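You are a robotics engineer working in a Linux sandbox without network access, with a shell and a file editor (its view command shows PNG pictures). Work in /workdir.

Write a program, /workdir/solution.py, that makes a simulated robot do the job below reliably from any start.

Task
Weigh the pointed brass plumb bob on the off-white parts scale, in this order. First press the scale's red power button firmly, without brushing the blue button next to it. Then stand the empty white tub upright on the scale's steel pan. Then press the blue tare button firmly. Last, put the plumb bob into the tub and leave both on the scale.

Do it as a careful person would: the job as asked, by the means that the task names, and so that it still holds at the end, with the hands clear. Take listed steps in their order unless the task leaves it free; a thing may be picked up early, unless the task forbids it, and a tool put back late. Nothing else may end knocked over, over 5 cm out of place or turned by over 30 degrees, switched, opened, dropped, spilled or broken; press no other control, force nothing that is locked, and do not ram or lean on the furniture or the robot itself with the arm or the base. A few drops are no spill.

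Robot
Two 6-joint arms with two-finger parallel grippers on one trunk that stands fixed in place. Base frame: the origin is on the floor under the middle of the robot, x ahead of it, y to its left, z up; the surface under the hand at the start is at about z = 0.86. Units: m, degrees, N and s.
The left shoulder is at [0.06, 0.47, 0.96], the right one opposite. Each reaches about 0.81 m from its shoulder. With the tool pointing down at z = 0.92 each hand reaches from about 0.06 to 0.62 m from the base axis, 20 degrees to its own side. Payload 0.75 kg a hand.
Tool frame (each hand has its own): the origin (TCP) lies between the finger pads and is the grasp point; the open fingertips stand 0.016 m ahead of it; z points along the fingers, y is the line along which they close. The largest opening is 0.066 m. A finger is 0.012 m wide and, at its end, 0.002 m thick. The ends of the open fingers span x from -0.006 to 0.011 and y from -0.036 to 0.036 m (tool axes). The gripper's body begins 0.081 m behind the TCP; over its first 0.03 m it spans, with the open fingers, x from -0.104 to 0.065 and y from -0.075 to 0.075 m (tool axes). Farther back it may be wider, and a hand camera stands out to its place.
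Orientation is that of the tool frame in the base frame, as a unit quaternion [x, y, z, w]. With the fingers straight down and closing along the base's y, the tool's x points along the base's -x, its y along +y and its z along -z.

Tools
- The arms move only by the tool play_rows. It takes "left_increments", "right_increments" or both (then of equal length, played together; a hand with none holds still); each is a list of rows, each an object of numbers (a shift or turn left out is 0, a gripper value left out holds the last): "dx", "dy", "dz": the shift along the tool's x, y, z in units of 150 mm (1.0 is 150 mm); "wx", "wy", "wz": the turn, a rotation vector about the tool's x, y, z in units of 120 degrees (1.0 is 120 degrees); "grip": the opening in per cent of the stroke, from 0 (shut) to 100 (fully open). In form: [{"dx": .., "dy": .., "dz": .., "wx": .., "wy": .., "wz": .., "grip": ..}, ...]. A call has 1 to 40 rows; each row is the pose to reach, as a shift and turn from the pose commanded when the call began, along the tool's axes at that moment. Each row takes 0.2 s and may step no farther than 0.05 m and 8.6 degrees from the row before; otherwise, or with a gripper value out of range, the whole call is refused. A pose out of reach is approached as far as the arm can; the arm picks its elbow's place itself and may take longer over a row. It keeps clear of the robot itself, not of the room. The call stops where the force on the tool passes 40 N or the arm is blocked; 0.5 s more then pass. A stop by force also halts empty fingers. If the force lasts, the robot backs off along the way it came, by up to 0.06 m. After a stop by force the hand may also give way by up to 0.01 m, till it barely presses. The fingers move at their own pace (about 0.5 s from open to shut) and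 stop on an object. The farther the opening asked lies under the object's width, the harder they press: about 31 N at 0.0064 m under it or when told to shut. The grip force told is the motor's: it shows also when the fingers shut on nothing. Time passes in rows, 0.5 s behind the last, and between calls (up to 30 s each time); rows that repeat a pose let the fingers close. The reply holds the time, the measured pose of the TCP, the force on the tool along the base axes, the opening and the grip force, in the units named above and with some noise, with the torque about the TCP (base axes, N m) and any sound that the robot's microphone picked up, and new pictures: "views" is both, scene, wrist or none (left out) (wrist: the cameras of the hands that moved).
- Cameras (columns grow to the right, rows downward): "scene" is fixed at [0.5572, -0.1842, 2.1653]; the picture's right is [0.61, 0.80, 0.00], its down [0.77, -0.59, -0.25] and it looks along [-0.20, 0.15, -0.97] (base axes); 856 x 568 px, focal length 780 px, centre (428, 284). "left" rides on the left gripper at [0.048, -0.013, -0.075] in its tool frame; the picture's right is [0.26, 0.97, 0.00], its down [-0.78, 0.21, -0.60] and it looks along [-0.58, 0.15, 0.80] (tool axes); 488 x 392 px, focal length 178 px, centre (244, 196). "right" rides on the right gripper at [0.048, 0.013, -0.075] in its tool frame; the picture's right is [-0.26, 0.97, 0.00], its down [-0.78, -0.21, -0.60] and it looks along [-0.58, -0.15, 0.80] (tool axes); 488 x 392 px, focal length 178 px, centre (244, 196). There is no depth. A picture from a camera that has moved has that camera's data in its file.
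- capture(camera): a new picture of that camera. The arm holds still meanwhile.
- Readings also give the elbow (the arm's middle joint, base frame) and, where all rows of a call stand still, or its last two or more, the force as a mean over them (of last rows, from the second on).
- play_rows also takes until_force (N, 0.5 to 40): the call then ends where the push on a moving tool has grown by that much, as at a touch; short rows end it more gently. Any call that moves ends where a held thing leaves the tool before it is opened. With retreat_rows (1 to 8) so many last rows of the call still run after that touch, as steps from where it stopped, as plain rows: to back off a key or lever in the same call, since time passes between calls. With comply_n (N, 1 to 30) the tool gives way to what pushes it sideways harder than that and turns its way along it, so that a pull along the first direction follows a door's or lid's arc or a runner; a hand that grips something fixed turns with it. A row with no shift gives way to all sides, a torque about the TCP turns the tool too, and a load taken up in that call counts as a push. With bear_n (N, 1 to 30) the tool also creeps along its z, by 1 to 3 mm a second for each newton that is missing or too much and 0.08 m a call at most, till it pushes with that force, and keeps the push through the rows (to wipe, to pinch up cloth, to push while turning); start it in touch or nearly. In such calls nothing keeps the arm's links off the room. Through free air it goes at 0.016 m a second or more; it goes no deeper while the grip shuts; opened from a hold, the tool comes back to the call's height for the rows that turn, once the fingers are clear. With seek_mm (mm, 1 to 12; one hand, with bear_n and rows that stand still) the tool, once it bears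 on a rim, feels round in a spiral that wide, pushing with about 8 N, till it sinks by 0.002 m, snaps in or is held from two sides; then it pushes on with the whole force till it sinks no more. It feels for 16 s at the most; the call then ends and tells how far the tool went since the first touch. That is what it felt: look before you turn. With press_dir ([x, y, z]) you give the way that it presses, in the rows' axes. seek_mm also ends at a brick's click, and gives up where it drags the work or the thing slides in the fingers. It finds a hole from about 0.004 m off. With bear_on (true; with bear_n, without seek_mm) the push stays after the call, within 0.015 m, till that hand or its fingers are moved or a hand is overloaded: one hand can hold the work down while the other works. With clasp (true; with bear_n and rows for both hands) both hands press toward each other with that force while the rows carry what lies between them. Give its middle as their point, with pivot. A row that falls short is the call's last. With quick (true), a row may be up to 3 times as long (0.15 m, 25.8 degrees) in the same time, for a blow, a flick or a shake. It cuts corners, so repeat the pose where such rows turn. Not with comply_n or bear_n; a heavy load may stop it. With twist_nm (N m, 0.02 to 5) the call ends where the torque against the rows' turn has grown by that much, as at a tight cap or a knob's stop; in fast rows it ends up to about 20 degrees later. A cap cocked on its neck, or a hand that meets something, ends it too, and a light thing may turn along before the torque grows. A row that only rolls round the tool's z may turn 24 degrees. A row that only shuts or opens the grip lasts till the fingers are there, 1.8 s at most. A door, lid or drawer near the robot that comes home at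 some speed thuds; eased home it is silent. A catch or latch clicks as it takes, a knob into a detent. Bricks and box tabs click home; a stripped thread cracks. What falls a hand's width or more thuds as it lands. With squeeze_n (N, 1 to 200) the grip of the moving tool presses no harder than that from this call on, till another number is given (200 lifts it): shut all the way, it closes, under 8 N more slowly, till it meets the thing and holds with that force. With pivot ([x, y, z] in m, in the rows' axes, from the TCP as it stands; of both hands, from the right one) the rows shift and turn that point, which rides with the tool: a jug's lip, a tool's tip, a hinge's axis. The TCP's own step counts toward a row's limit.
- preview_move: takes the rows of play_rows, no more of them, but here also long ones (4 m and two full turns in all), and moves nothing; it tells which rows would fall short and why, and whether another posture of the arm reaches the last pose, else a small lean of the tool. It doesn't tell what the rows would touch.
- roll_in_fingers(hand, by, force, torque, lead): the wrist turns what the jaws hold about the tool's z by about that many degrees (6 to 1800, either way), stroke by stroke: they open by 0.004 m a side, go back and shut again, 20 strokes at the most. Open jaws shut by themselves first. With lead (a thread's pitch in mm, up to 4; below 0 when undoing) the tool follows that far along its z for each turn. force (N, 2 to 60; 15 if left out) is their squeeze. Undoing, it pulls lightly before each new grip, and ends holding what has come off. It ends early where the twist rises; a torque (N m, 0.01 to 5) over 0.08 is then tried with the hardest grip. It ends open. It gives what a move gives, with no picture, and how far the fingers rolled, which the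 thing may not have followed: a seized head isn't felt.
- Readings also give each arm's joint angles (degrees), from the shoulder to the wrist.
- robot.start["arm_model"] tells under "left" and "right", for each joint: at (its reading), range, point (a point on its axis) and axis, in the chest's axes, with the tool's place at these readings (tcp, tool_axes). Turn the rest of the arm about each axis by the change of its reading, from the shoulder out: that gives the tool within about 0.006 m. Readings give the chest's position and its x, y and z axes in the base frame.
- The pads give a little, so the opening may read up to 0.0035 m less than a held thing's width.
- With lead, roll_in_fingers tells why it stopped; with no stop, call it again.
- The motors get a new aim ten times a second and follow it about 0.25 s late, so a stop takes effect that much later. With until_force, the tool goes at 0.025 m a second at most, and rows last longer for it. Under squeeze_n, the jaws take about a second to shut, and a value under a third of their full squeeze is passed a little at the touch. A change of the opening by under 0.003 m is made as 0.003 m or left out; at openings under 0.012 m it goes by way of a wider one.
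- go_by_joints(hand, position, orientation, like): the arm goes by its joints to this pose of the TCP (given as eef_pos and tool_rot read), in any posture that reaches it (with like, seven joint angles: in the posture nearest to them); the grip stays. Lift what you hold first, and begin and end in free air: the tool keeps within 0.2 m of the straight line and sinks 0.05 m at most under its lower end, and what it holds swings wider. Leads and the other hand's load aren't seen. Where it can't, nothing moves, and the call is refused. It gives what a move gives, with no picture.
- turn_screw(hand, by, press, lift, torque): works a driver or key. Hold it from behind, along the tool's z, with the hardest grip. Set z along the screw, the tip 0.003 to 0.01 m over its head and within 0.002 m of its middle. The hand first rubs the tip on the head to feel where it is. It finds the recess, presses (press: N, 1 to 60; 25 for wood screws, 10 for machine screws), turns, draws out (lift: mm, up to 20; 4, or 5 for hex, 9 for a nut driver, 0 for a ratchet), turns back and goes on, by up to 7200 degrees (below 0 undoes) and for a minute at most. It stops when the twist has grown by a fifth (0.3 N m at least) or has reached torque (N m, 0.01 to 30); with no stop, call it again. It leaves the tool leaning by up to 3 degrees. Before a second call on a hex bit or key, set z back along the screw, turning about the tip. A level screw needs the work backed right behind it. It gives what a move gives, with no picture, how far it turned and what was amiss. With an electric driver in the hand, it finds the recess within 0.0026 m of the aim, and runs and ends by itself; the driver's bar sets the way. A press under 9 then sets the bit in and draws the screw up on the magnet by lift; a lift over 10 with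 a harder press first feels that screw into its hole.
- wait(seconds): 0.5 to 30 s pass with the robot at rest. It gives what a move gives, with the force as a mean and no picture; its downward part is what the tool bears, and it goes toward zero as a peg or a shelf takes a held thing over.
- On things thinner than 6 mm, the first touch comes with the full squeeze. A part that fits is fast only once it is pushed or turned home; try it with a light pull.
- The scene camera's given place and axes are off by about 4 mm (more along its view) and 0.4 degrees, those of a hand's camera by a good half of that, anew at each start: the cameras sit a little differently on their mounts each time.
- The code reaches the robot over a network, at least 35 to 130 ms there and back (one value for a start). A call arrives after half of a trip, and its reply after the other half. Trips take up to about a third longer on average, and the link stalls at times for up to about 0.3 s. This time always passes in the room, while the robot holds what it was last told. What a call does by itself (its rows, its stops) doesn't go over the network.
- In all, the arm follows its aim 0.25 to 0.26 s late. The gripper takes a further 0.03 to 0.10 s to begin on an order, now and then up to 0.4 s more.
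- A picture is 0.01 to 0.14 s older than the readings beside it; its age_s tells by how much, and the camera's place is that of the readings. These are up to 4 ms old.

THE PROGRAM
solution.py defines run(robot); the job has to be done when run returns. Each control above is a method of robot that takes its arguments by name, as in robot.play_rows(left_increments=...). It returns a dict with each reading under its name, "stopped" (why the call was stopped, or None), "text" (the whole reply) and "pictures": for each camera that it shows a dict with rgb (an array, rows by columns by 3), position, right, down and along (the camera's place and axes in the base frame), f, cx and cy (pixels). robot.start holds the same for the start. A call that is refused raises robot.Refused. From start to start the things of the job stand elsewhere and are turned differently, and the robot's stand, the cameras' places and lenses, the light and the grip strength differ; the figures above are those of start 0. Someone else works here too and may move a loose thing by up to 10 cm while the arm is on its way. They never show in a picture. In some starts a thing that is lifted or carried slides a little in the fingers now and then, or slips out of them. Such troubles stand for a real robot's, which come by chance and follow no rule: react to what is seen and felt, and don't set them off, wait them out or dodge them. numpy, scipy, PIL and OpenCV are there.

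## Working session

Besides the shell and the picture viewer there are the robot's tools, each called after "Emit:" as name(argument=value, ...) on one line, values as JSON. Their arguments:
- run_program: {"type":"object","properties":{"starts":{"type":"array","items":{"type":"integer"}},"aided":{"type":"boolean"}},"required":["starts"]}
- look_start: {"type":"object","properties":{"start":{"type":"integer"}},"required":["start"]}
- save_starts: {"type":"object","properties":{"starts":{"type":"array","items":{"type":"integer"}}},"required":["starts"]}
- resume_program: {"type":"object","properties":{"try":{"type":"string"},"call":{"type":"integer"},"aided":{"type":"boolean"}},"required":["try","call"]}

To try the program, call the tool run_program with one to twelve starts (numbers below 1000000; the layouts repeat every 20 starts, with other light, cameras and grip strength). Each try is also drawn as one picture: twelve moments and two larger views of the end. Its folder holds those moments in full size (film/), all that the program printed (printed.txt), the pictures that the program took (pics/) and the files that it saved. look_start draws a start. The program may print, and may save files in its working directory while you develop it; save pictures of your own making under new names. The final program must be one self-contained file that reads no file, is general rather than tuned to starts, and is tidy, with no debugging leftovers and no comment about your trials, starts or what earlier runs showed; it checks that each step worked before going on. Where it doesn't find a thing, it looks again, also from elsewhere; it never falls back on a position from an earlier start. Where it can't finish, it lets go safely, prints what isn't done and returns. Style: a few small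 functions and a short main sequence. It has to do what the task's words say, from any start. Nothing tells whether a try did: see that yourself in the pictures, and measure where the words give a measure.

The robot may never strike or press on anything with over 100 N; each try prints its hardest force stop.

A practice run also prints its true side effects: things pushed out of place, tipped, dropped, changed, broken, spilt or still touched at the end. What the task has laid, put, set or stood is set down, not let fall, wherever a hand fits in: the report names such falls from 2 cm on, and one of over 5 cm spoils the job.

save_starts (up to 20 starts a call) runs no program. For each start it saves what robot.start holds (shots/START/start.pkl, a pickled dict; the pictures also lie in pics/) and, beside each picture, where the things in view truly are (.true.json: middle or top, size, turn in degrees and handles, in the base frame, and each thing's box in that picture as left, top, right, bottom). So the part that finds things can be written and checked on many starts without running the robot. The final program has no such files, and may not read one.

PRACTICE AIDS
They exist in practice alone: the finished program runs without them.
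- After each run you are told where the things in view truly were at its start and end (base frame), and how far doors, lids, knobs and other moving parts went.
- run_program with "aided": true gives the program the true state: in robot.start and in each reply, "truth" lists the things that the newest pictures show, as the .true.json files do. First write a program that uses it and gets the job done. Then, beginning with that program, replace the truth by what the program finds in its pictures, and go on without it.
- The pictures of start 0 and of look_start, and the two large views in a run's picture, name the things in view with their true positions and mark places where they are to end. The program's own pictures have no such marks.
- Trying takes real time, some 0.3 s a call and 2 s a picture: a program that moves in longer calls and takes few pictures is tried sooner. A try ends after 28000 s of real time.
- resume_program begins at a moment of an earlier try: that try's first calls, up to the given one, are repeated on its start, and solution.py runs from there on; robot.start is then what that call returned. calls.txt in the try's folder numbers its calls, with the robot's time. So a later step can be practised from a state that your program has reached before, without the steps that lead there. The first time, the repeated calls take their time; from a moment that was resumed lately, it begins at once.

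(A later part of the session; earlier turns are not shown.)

View /workdir/pics/m0.png

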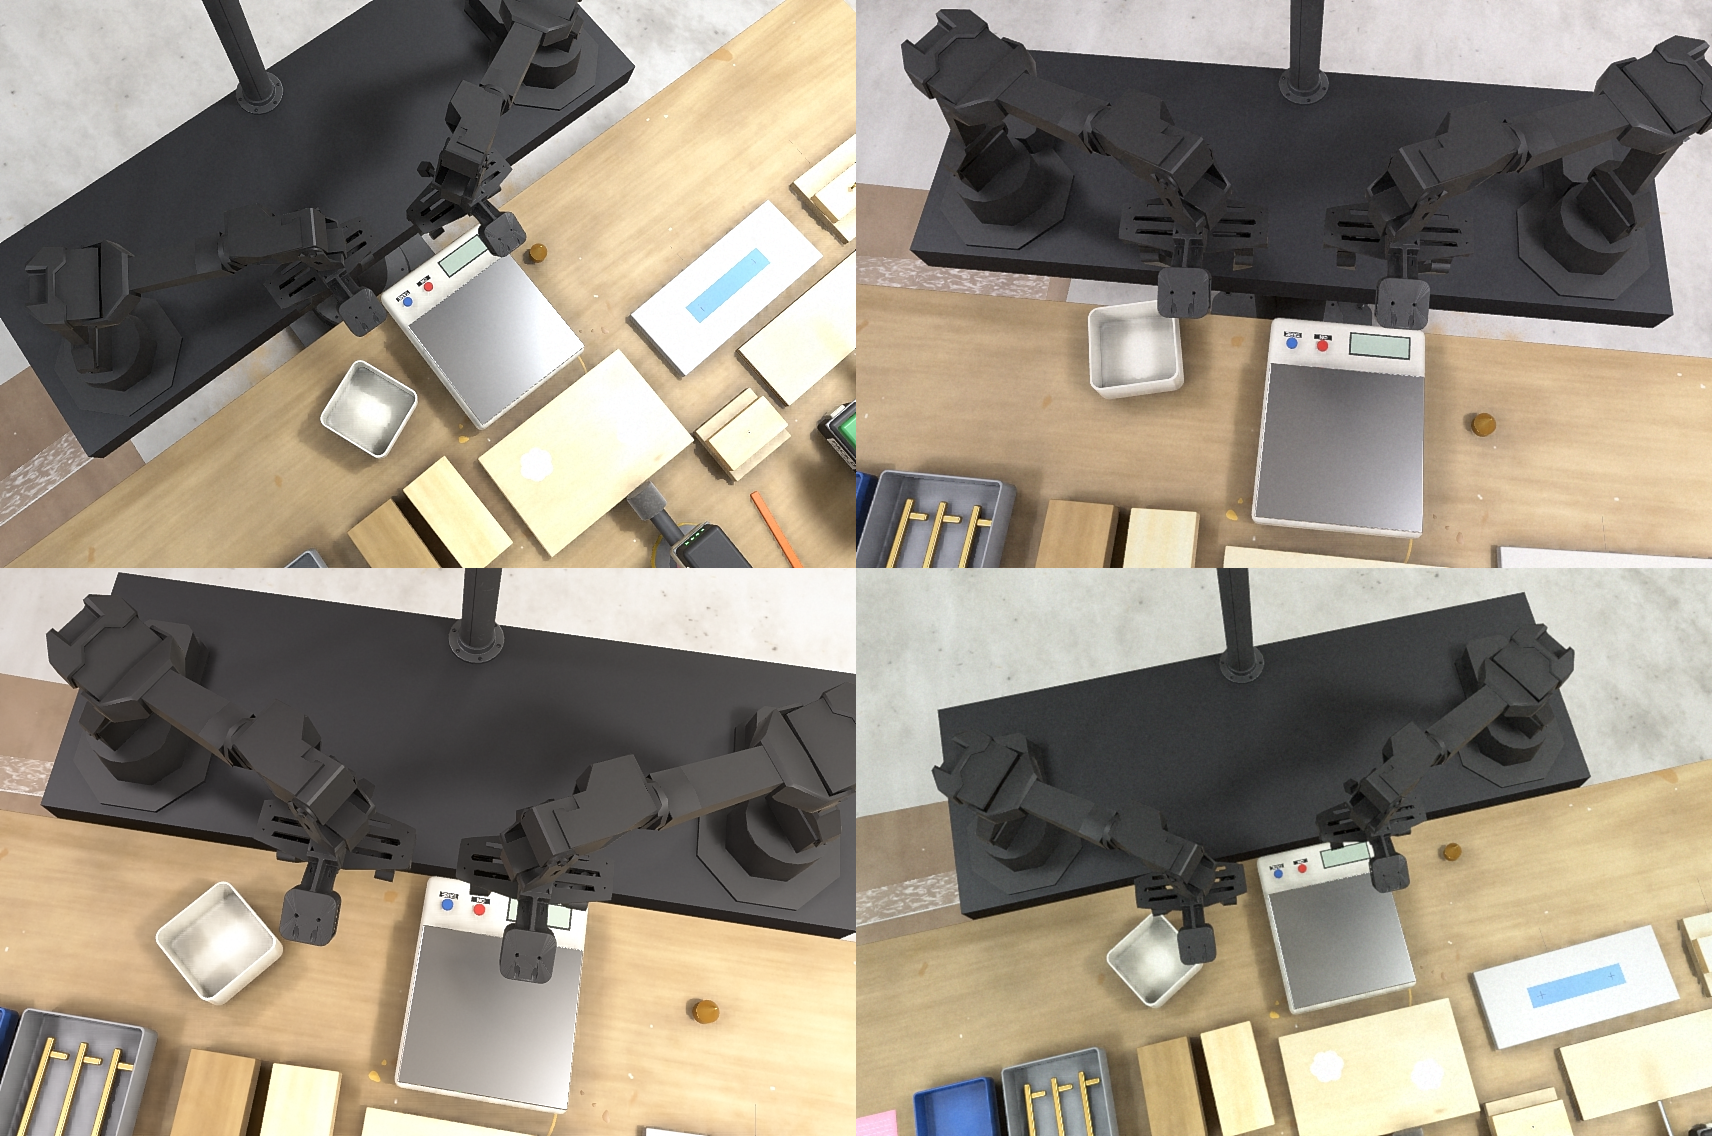

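View /workdir/pics/m1.png

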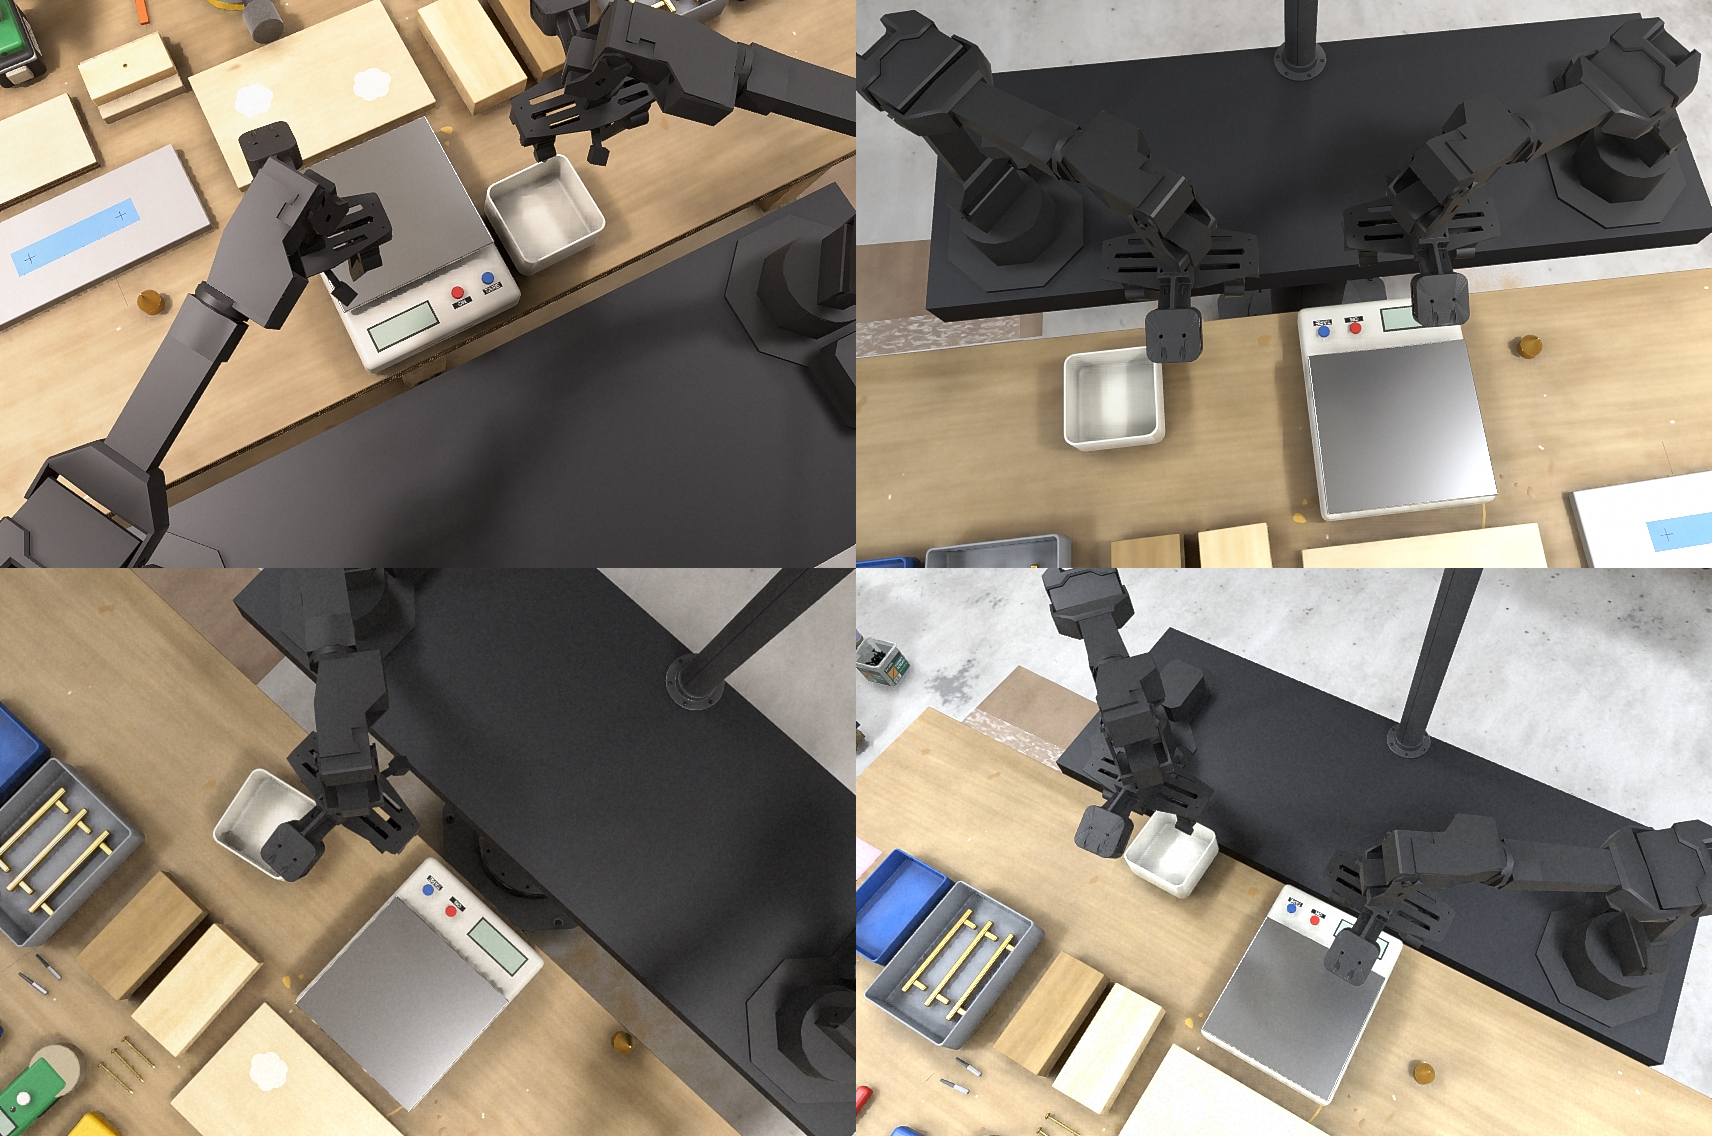

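View /workdir/pics/m2.png

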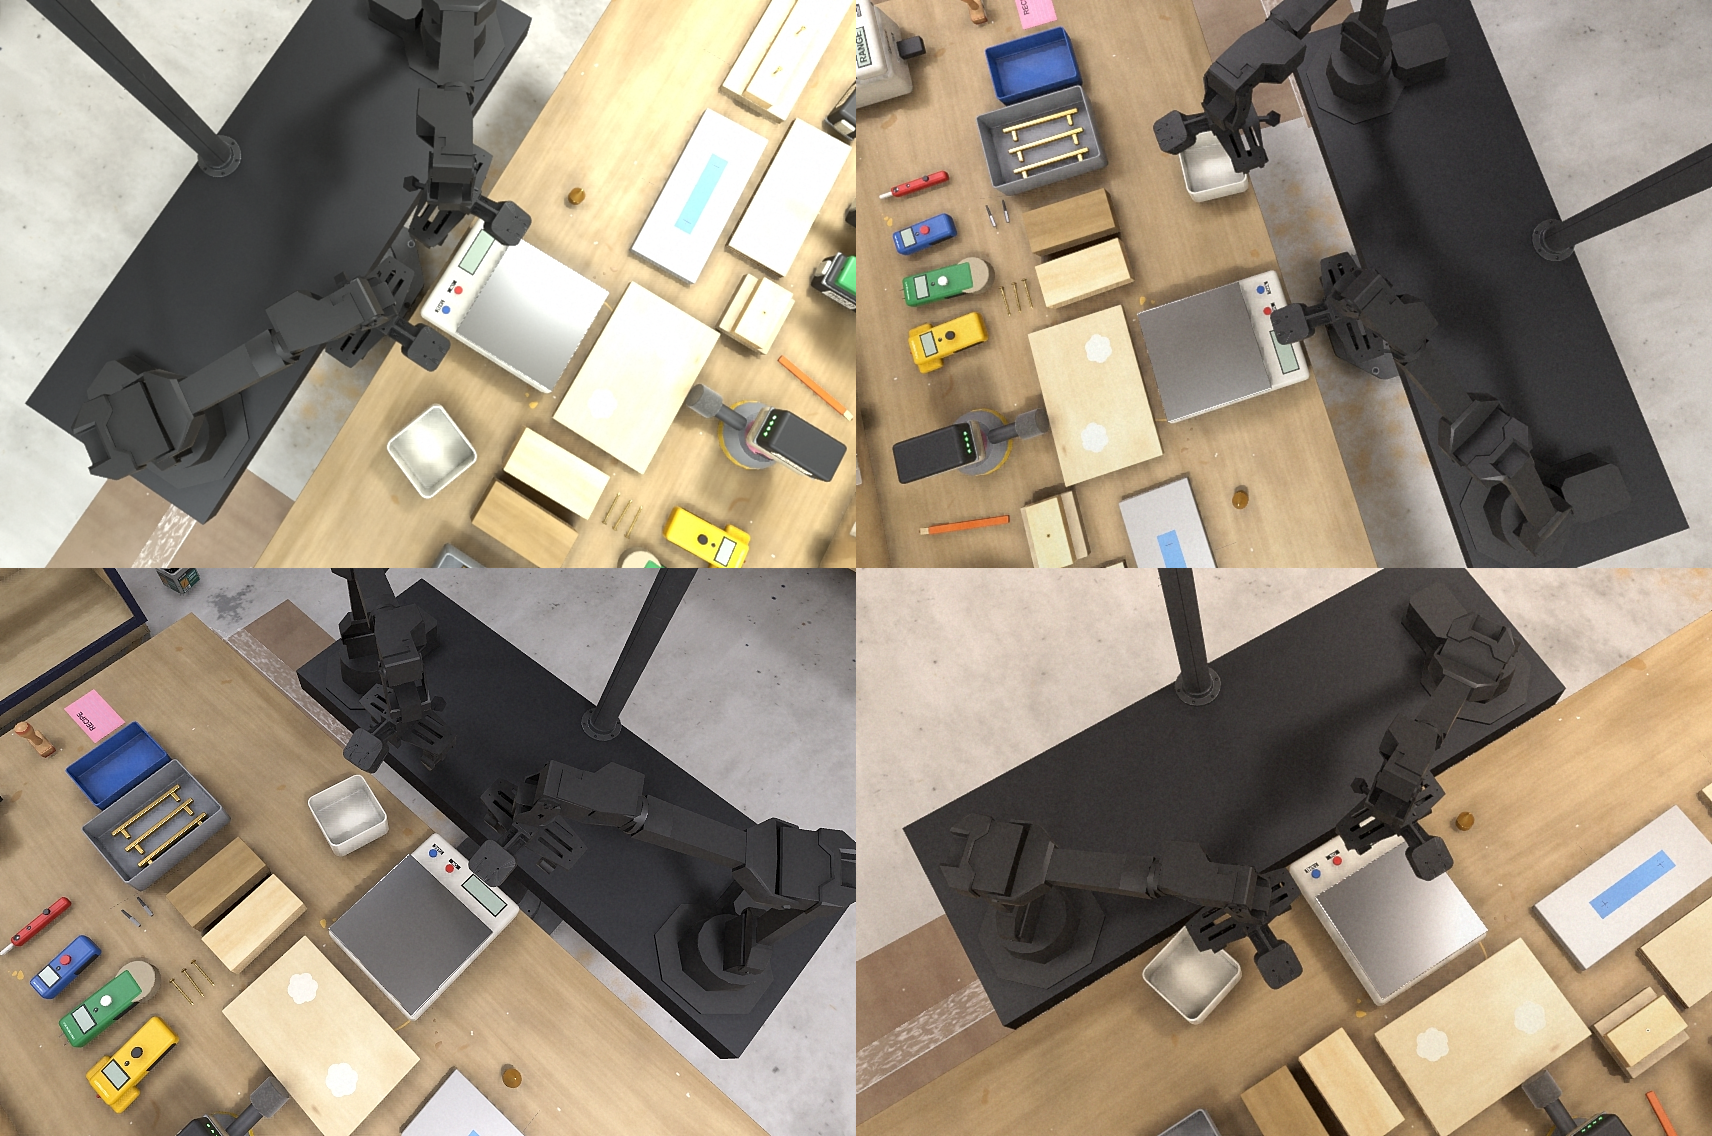

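View /workdir/pics/m3.png

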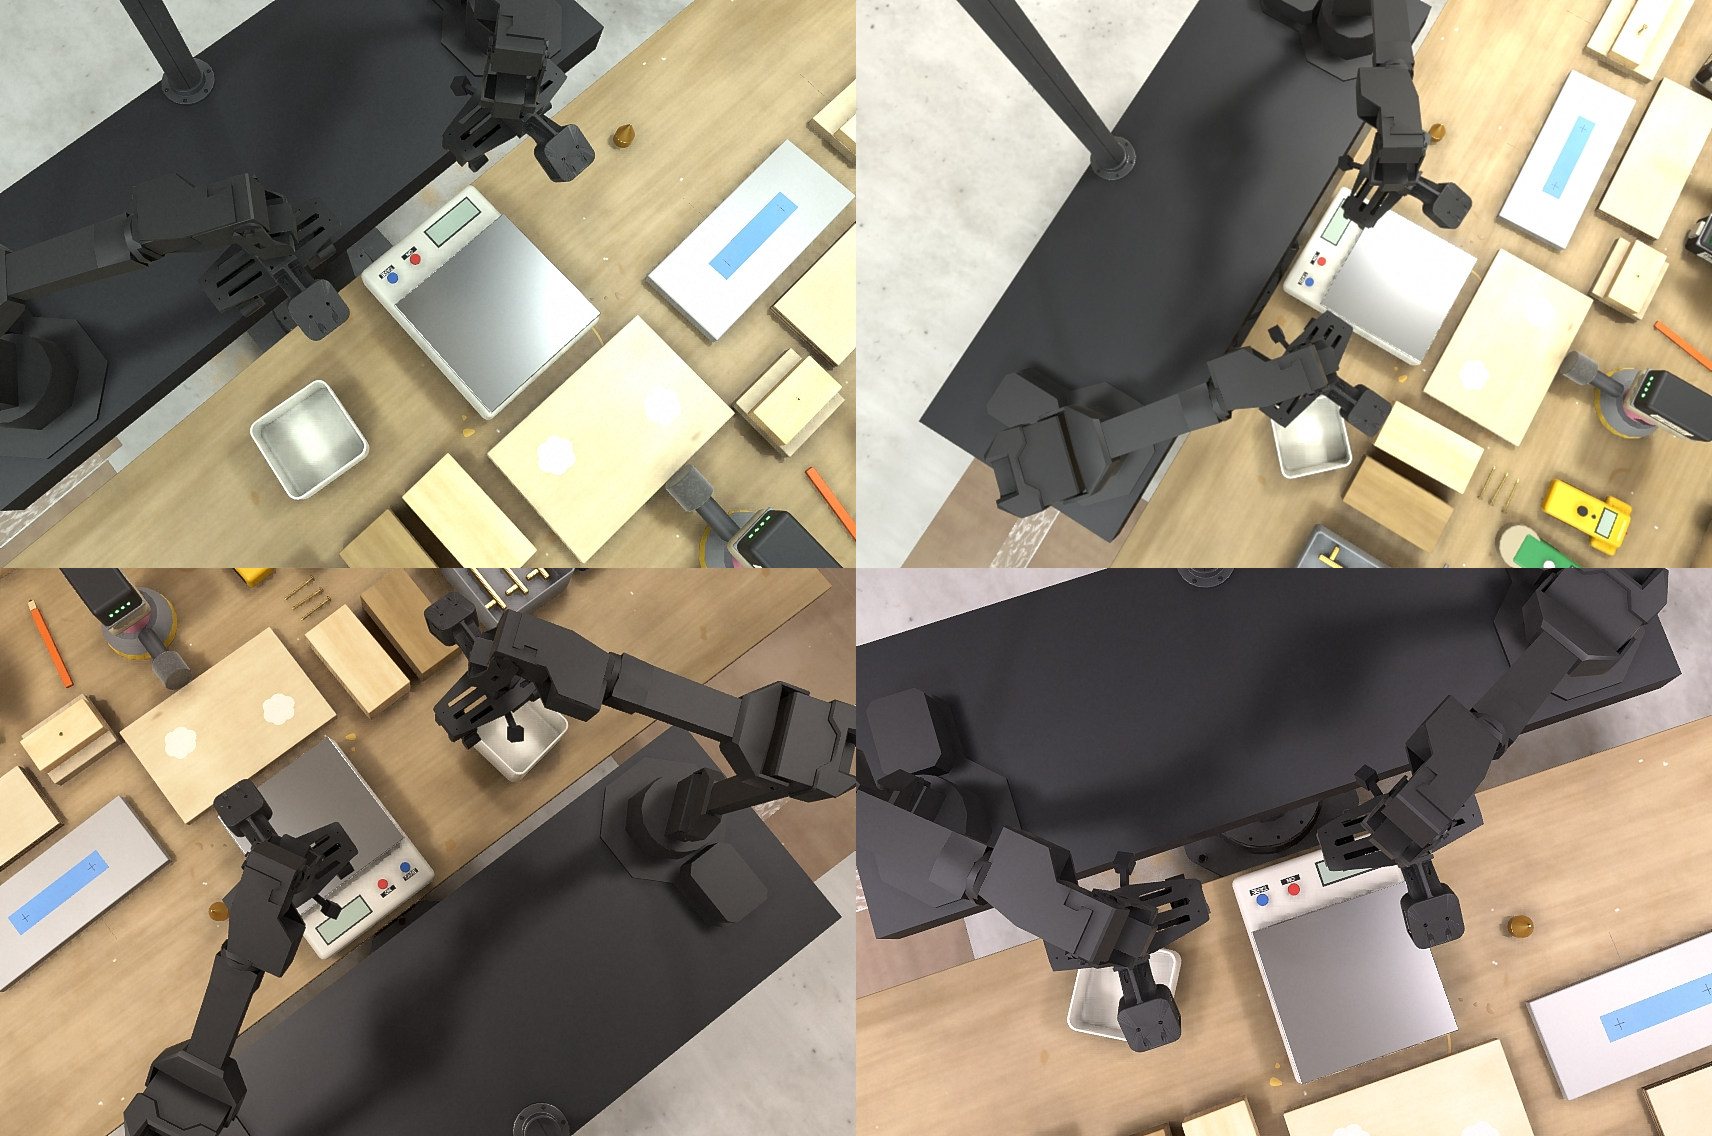

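View /workdir/pics/m4.png

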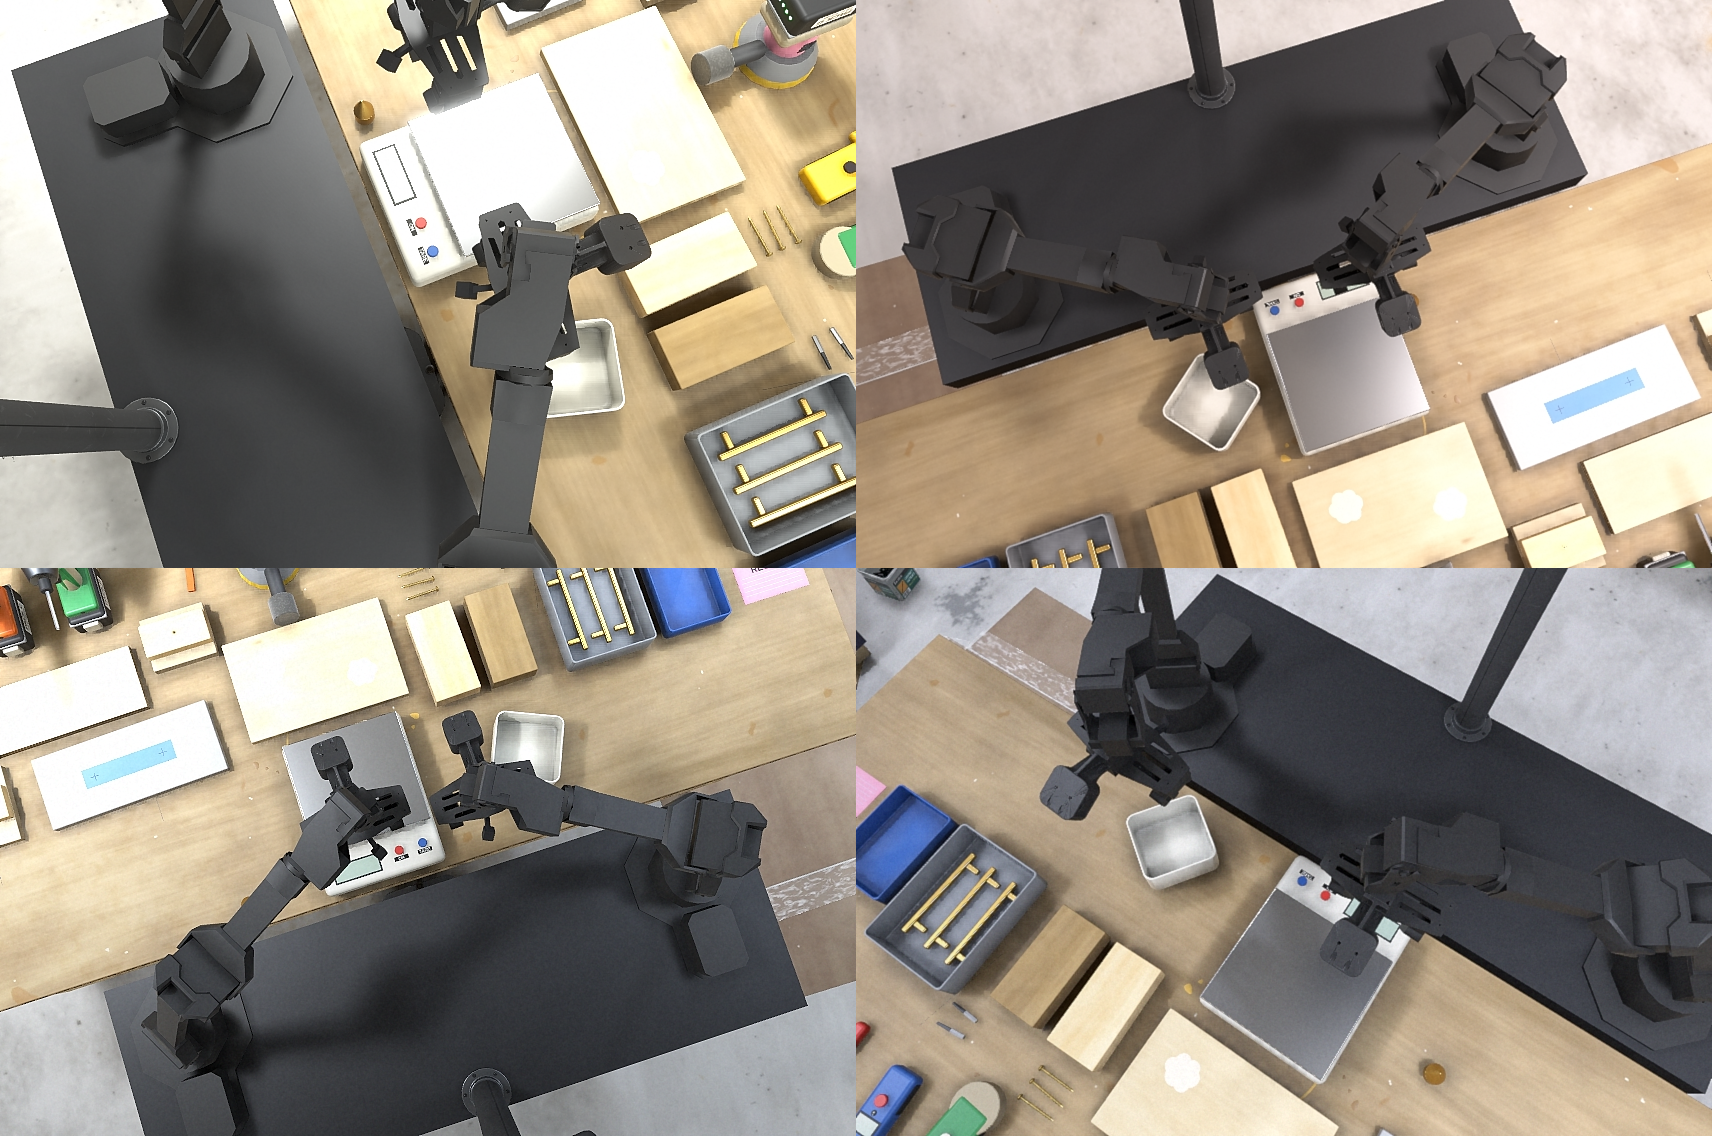

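```bash
cd /workdir; python3 -c "
import pickle, json, numpy as np
from PIL import Image
W=Image.new('RGB',(240*5,240*4))
for i in range(20):
    s=pickle.load(open(f'shots/{i}/start.pkl','rb'))
    for t in json.load(open(f'shots/{i}/pics/000_scene.true.json'))['things']:
        if t['name']=='plumb bob':
            b=t['box']; cx=(b[0]+b[2])//2; cy=(b[1]+b[3])//2
            W.paste(Image.fromarray(s['pictures']['scene']['rgb']).crop((cx-24,cy-24,cx+24,cy+24)).resize((240,240),Image.BICUBIC),((i%5)*240,(i//5)*240))
W.save('pics/bobs.png')
W=Image.new('RGB',(488*4,392*2))
for j,i in enumerate([1,6,12,16]):
    s=pickle.load(open(f'shots/{i}/start.pkl','rb'))
    W.paste(Image.fromarray(s['pictures']['left']['rgb']),(j*488,0))
    W.paste(Image.fromarray(s['pictures']['right']['rgb']),(j*488,392))
W.save('pics/wr.png')
"
```

```text
(no output)
```

View /workdir/pics/bobs.png

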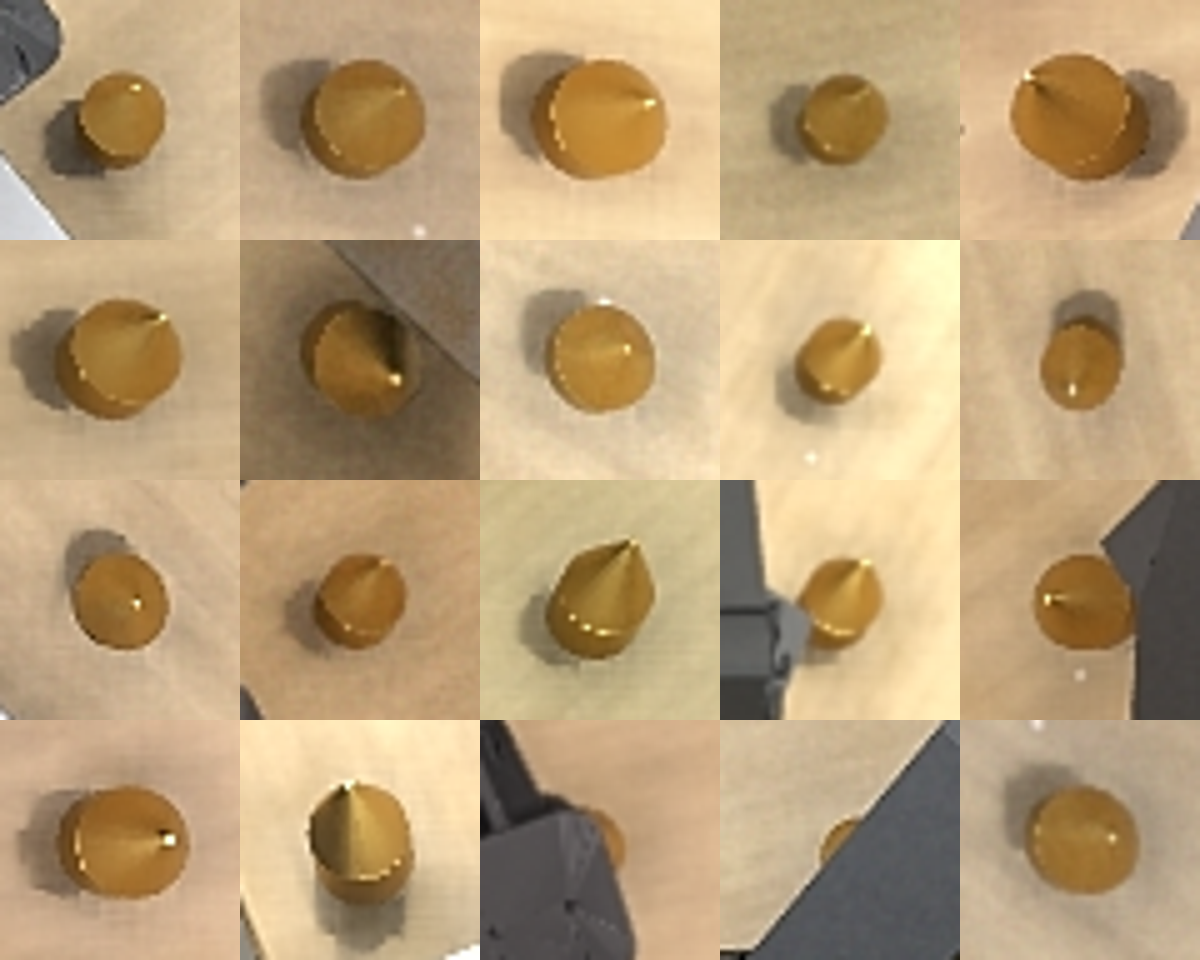

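View /workdir/pics/wr.png

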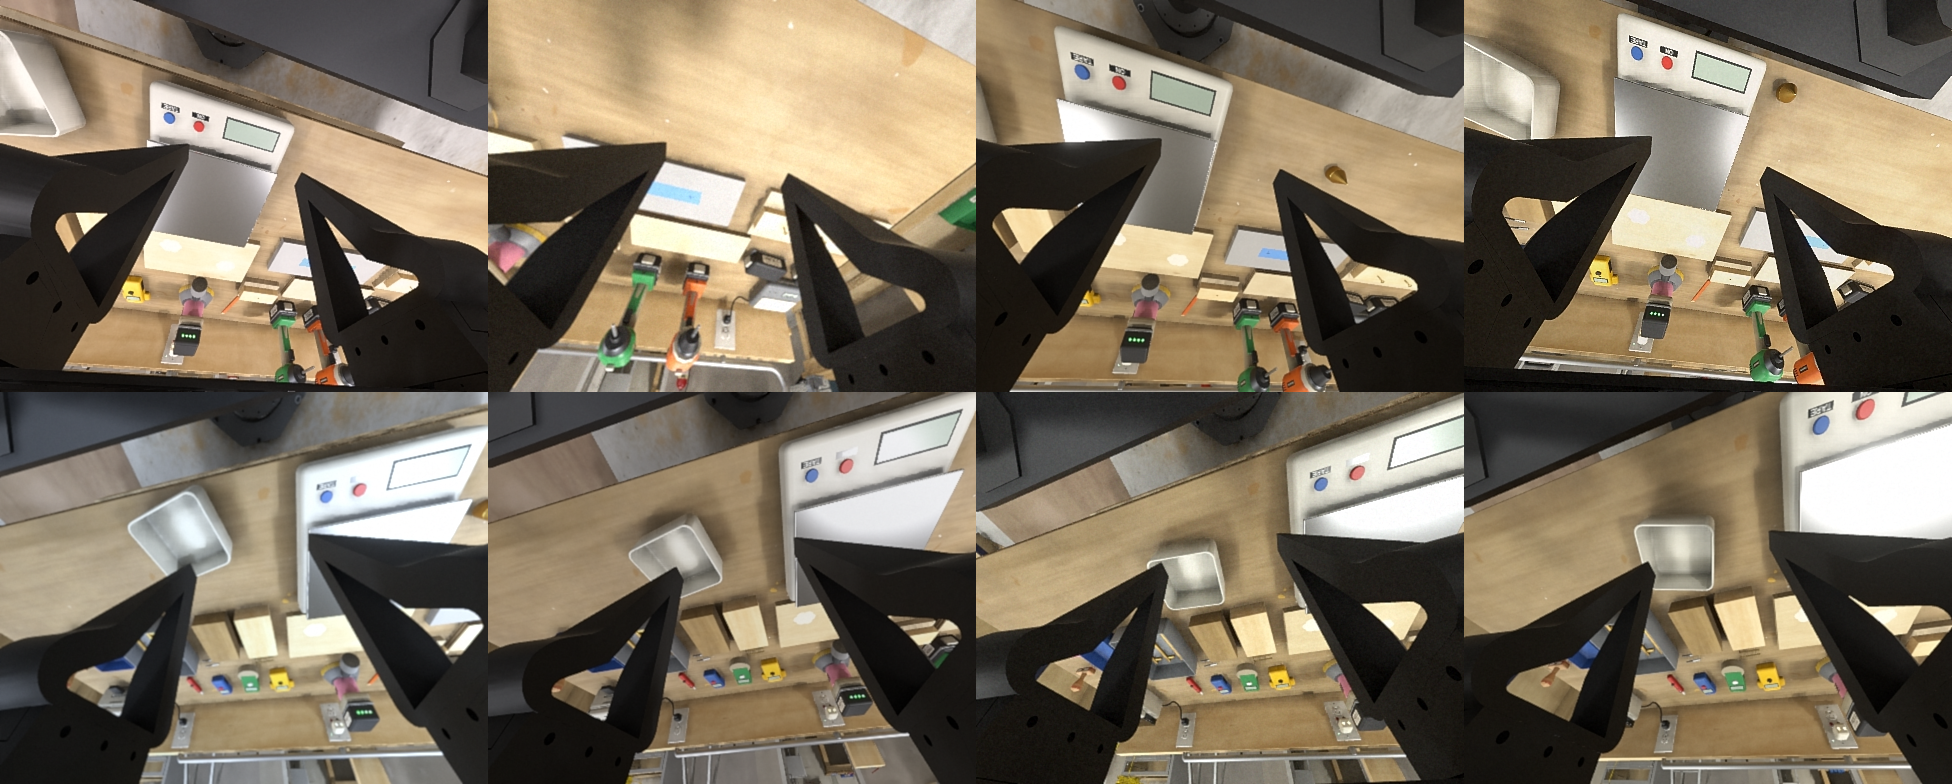

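```bash
cd /workdir; mkdir -p dev; cat > dev/calib0.py <<'E'
import pickle, json, numpy as np, itertools
from scipy.optimize import least_squares
from scipy.spatial.transform import Rotation as Rot
np.set_printoptions(precision=4,suppress=True,linewidth=160)
def proj(p,P):
    d=np.asarray(P)-p['position']; z=d@p['along']
    return np.stack([p['cx']+p['f']*(d@p['right'])/z,p['cy']+p['f']*(d@p['down'])/z],-1)
for i in range(8):
    s=pickle.load(open(f'shots/{i}/start.pkl','rb'))
    for c in ['scene','left','right']:
        p=s['pictures'][c]
        out=[]
        for t in json.load(open(f'shots/{i}/pics/000_{c}.true.json'))['things']:
            if 'button' in t['name'] or 'bob' in t['name']:
                b=t['box']; uv=proj(p,t['centre'])
                out.append((t['name'][6:11],(np.array([(b[0]+b[2])/2,(b[1]+b[3])/2])-uv).round(1).tolist()))
        print(i,c,out)
E
python3 dev/calib0.py
```

```text
0 scene [('power', [-1.0, 4.1]), ('tare ', [-0.9, 3.9]), ('bob', [-2.2, 6.6])]
0 left [('power', [4.5, 5.7]), ('tare ', [6.0, 5.4]), ('bob', [0.3, 3.2])]
0 right [('power', [-1.4, -0.4]), ('tare ', [-1.6, -0.0]), ('bob', [-5.4, -2.5])]
1 scene [('power', [-0.9, 1.6]), ('tare ', [-0.8, 1.3]), ('bob', [-3.6, 3.2])]Traceback (most recent call last):
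  File "/workdir/dev/calib0.py", line 15, in <module>
    b=t['box']; uv=proj(p,t['centre'])
      ~^^^^^^^
KeyError: 'box'
```

```bash
cd /workdir; cat > dev/lib.py <<'E'
import pickle
import numpy as np
from scipy.spatial.transform import Rotation as Rot
np.set_printoptions(precision=4, suppress=True, linewidth=160)
SH = {"left": np.array([0.06, 0.47, 0.96]), "right": np.array([0.06, -0.47, 0.96])}
UP = np.array([0, 0, 1.0])
LOG = []

def tool_rot(heading, lean=0.0):
    return Rot.from_euler("ZY", [heading, 180 - lean], degrees=True)

class Arm:
    def __init__(s, robot, side):
        s.robot, s.side = robot, side
        s.take(robot.start)
    def take(s, r):
        s.r = r
        s.pos = np.array(r[s.side + "_eef_pos"]); s.rot = Rot.from_quat(r[s.side + "_tool_rot"])
        s.force = np.array(r[s.side + "_force"]); s.width = r[s.side + "_width"]
        LOG.append({k: v for k, v in r.items() if k != 'arm_model'})
        return r
    def rows(s, pos, rot, grip=None, step=0.03):
        d = s.rot.inv().apply(np.asarray(pos) - s.pos); w = (s.rot.inv() * rot).as_rotvec(degrees=True)
        n = int(max(1, np.ceil(np.linalg.norm(d) / step), np.ceil(np.linalg.norm(w) / 7)))
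        out = []
        for k in range(1, n + 1):
            row = dict(zip(("dx", "dy", "dz", "wx", "wy", "wz"), map(float, np.r_[d / 0.15, w / 120] * k / n)))
            if grip is not None: row["grip"] = grip
            out.append(row)
        return out
    def play(s, rows, **kw):
        return s.take(s.robot.play_rows(**{s.side + "_increments": rows}, **kw))
    def go(s, pos, rot=None, grip=None, step=0.03, tries=1, tag="", **kw):
        rot = s.rot if rot is None else rot
        for _ in range(tries):
            r = s.play(s.rows(pos, rot, grip, step), **kw)
            print(tag, s.side, "t", r["time"], "err mm", (s.pos - pos) * 1000, "deg", (s.rot * rot.inv()).as_rotvec(degrees=True).round(1), "F", s.force, "w", s.width, r[s.side + "_finger_force"], r["stopped"])
        return r
    def grip(s, g, n=1, **kw):
        r = s.play([{"grip": g}] * n, **kw)
        print("grip", g, s.width, r[s.side + "_finger_force"], s.force, r["stopped"])
        return r
    def cap(s, cam=None):
        r = s.take(s.robot.capture(camera=cam or s.side))
        return r["pictures"][cam or s.side]

def dump():
    pickle.dump(LOG, open("log.pkl", "wb"))
E
cat > dev/exp1.py <<'E'
def run(robot):
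    try: main(robot)
    finally: dump()
def main(robot):
    T = {t["name"]: t for t in robot.start["truth"]} if isinstance(robot.start["truth"], list) else robot.start["truth"]
    print(type(robot.start["truth"]), str(robot.start["truth"])[:300])
    L, R = Arm(robot, "left"), Arm(robot, "right")
    L.go([0.30, 0.45, 1.12], tool_rot(0)); L.go([0.22, 0.72, 1.12], tool_rot(50))
    R.go([0.30, -0.45, 1.12], tool_rot(0)); R.go([0.22, -0.72, 1.12], tool_rot(-50))
    R.cap("scene")
    red = np.array(T["scale power button"]["handles"][0]); blue = np.array(T["scale tare button"]["handles"][0])
    R.go([0.30, -0.45, 1.12], tool_rot(0))
    rot = tool_rot(45, 10)
    tip = lambda p: p - rot.apply([0.0025, 0, 0.016])
    R.go(tip(red + [0, 0, 0.12]), rot, grip=0, tries=2); R.cap(); R.cap("scene")
    R.go(tip(red + [0, 0, 0.06]), rot, tries=2); R.cap()
    R.go(tip(red + [0, 0, 0.025]), rot, tries=3); R.cap()
    r = R.go(tip(red + [0, 0, -0.03]), rot, step=0.005, until_force=10); print(r["text"]); print(r["truth"]); R.cap()
    r = R.go(tip(red + [0, 0, 0.06]), rot, tries=2); R.cap(); R.cap("scene")
E
cat dev/lib.py dev/exp1.py > solution.py
```

```text
(no output)
```

Emit:
run_program(starts=[0], aided=true)

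```text
start 0: the program crashed; ended at 11 s after 5 calls; force stops 0; side effects: none; picture: runs/002_start0/film.png
truly, at the start (base frame, m): scale power button middle [0.3, 0.015, 0.908], slid to -0.0 (shut 0.0, open 0.003); weighing tub middle [0.404, -0.182, 0.89], turned -68.0 degrees; scale top [0.435, 0.05, 0.924], turned -90.0 degrees; scale tare button middle [0.3, -0.028, 0.908], slid to -0.0 (shut 0.0, open 0.003); plumb bob middle [0.359, 0.209, 0.885], turned -180.0 degrees; scale pan middle [0.435, 0.05, 0.921], slid to -0.0 (shut -0.002, open 0.01); parts scale middle [0.4, 0.05, 0.882], turned -90.0 degrees; pine offcut middle [0.62, -0.17, 0.879], turned -88.0 degrees
truly, at the end (base frame, m): scale power button middle [0.3, 0.015, 0.908], slid to -0.0 (shut 0.0, open 0.003); weighing tub middle [0.404, -0.182, 0.89], turned -68.0 degrees; scale top [0.435, 0.05, 0.924], turned -90.0 degrees; scale tare button middle [0.3, -0.028, 0.908], slid to -0.0 (shut 0.0, open 0.003); plumb bob middle [0.359, 0.209, 0.885], turned -180.0 degrees
truly, parts that move: scale power button slides from 0 (shut) to 3 (open) mm: -0 at the start, -0 to -0 on the way, -0 at the end; scale tare button slides from 0 (shut) to 3 (open) mm: -0 at the start, -0 to -0 on the way, -0 at the end; scale pan slides from -2 (shut) to 10 (open) mm: -0 at the start, -0 to -0 on the way, -0 at the end
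<class 'list'> [{'name': 'scale power button', 'centre': [0.3, 0.015, 0.908], 'handles': [[0.3, 0.015, 0.911]], 'moves': 'slides', 'axis': [0.0, 0.0, -1.0], 'now': -0.0, 'shut_open': [0.0, 0.003]}, {'name': 'weighing tub', 'centre': [0.404, -0.182, 0.89], 'size': [0.12, 0.12, 0.06], 'yaw': -68.0, 'tilt': 0, 'foot_
 left t 3.2 err mm [ 3.8 -0.9 -2.6] deg [-0.7  0.3 -0.2] F [13.  -2.1  7.9] w 0.066 0.1 None
 left t 5.8 err mm [-6.8 -1.3 -3.1] deg [-1.3 -0.5 -0.2] F [ -6.1 -10.9  -9.4] w 0.066 0.1 None
 right t 8.6 err mm [ 1.6  0.7 -2. ] deg [0.6 0.8 0.1] F [11.5  1.4  9.2] w 0.066 0.1 None
 right t 11.2 err mm [-4.4  3.6 -4.6] deg [ 1.3 -0.8  0.5] F [-5.3 10.9 -8.5] w 0.066 0.0 None
Traceback (most recent call last):
  File "solution.py", line 50, in run
    try: main(robot)
         ~~~~^^^^^^^
  File "solution.py", line 58, in main
    R.cap("scene")
    ~~~~~^^^^^^^^^
  File "solution.py", line 44, in cap
    r = s.take(s.robot.capture(camera=cam or s.side))
  File "solution.py", line 18, in take
    s.pos = np.array(r[s.side + "_eef_pos"]); s.rot = Rot.from_quat(r[s.side + "_tool_rot"])
                     ~^^^^^^^^^^^^^^^^^^^^^
KeyError: 'right_eef_pos'
```

```bash
cd /workdir; python3 - <<'E'
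s=open('dev/lib.py').read()
s=s.replace("r = s.take(s.robot.capture(camera=cam or s.side))","r = s.robot.capture(camera=cam or s.side); LOG.append(dict(r, arm_pos=s.pos, arm_rot=s.rot.as_quat()))")
open('dev/lib.py','w').write(s)
E
cat dev/lib.py dev/exp1.py > solution.py
```

```text
(no output)
```

Emit:
run_program(starts=[0], aided=true)

```text
start 0: the program ran to its end; ended at 29 s after 23 calls; force stops 0; side effects: none; picture: runs/003_start0/film.png
truly, at the start (base frame, m): scale power button middle [0.3, 0.015, 0.908], slid to -0.0 (shut 0.0, open 0.003); weighing tub middle [0.404, -0.182, 0.89], turned -68.0 degrees; scale top [0.435, 0.05, 0.924], turned -90.0 degrees; scale tare button middle [0.3, -0.028, 0.908], slid to -0.0 (shut 0.0, open 0.003); plumb bob middle [0.359, 0.209, 0.885], turned -180.0 degrees; scale pan middle [0.435, 0.05, 0.921], slid to -0.0 (shut -0.002, open 0.01); parts scale middle [0.4, 0.05, 0.882], turned -90.0 degrees; pine offcut middle [0.62, -0.17, 0.879], turned -88.0 degrees
truly, at the end (base frame, m): scale power button middle [0.3, 0.015, 0.909], slid to -0.0 (shut 0.0, open 0.003); weighing tub middle [0.404, -0.182, 0.89], turned -68.0 degrees; scale top [0.435, 0.05, 0.924], turned -90.0 degrees; scale tare button middle [0.3, -0.028, 0.909], slid to -0.0 (shut 0.0, open 0.003); plumb bob middle [0.359, 0.209, 0.885], turned -180.0 degrees; parts scale middle [0.4, 0.05, 0.882], turned -90.0 degrees; scale pan middle [0.435, 0.05, 0.921], slid to -0.0 (shut -0.002, open 0.01); filled panel middle [0.665, 0.06, 0.869], turned -90.0 degrees; pine offcut middle [0.62, -0.17, 0.879], turned -88.0 degrees
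truly, parts that move: scale power button slides from 0 (shut) to 3 (open) mm: -0 at the start, -0 to 0.9 on the way, -0 at the end; scale tare button slides from 0 (shut) to 3 (open) mm: -0 at the start, -0 to -0 on the way, -0 at the end; scale pan slides from -2 (shut) to 10 (open) mm: -0 at the start, -0 to -0 on the way, -0 at the end
907, -0.012, 0.0]
left_force: [1.9, 1.7, 2.3]
left_moment: [-0.25, 0.23, 0.0]
left_width: 0.066
left_finger_force: 0.2
left_joint angles: [-59.3, -10.8, 0.0, 90.9, 1.1, 100.7, -9.2]
left_elbow: [0.0611, 0.4719, 1.266]
right_eef_pos: [0.2994, 0.015, 0.9291]
right_tool_rot: [-0.38, 0.92, 0.037, 0.085]
right_force: [-6.4, -15.6, -4.3]
right_moment: [0.42, -0.11, 0.04]
right_width: 0.0
right_finger_force: 23.9
right_joint angles: [65.0, 32.5, 0.0, 68.2, -3.6, 69.4, 20.9]
right_elbow: [0.149, -0.279, 1.1811]
right joints allow a turn about the tool's z of: [150.0, -190.0]
chest position: [-0.0002, 0.0001, 0.9599]
chest axes: [[1.0, 0.0, 0.0], [0.0, 1.0, 0.0], [0.0, 0.0, 1.0]]
heard: click
stopped in row 11 (right hand): the force on the tool changed by as much as was asked; the commanded pose now lies on the row's line, as far along as the tool got
[{'name': 'scale power button', 'centre': [0.3, 0.015, 0.908], 'handles': [[0.3, 0.015, 0.911]], 'moves': 'slides', 'axis': [0.0, 0.0, -1.0], 'now': 0.0009, 'shut_open': [0.0, 0.003]}, {'name': 'weighing tub', 'centre': [0.404, -0.182, 0.89], 'size': [0.12, 0.12, 0.06], 'yaw': -68.0, 'tilt': 0, 'foot_top_z': [0.86, 0.92]}, {'name': 'scale', 'top': [0.435, 0.05, 0.924], 'size': [0.2, 0.19], 'yaw': -90.0}, {'name': 'scale tare button', 'centre': [0.3, -0.028, 0.909], 'handles': [[0.3, -0.028, 0.912]], 'moves': 'slides', 'axis': [0.0, 0.0, -1.0], 'now': -0.0, 'shut_open': [0.0, 0.003]}, {'name': 'plumb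 bob', 'centre': [0.359, 0.209, 0.885], 'size': [0.03, 0.03, 0.05], 'yaw': -180.0, 'tilt': 0, 'foot_top_z': [0.86, 0.91]}, {'name': 'parts scale', 'centre': [0.4, 0.05, 0.882], 'size': [0.22, 0.28, 0.045], 'yaw': -90.0, 'tilt': 0, 'foot_top_z': [0.86, 0.905]}, {'name': 'scale pan', 'centre': [0.435, 0.05, 0.921], 'moves': 'slides', 'axis': [0.0, 0.0, -1.0], 'now': -0.0, 'shut_open': [-0.002, 0.01]}, {'name': 'filled panel', 'centre': [0.665, 0.06, 0.869], 'size': [0.3, 0.19, 0.018], 'yaw': -90.0, 'tilt': 0, 'foot_top_z': [0.86, 0.878]}, {'name': 'pine offcut', 'centre': [0.62, -0.17, 0.879], 'size': [0.085, 0.17, 0.038], 'yaw': -88.0, 'tilt': 0, 'foot_top_z': [0.86, 0.898]}, {'name': 'subfloor sample', 'centre': [0.62, -0.28, 0.879], 'size': [0.085, 0.17, 0.038], 'yaw': -90.0, 'tilt': 0, 'foot_top_z': [0.86, 0.898]}]
 right t 27.7 err mm [ 0.0237  0.3237 -1.791 ] deg [-0.7  0.5 -0.1] F [ -9.  -18.5  -7.5] w 0.0 23.8 None
 right t 28.6 err mm [ 1.1237  1.5237 -2.791 ] deg [-0.3  0.3 -0.2] F [ 8.3 18.4  6.6] w 0.0 24.0 None
```

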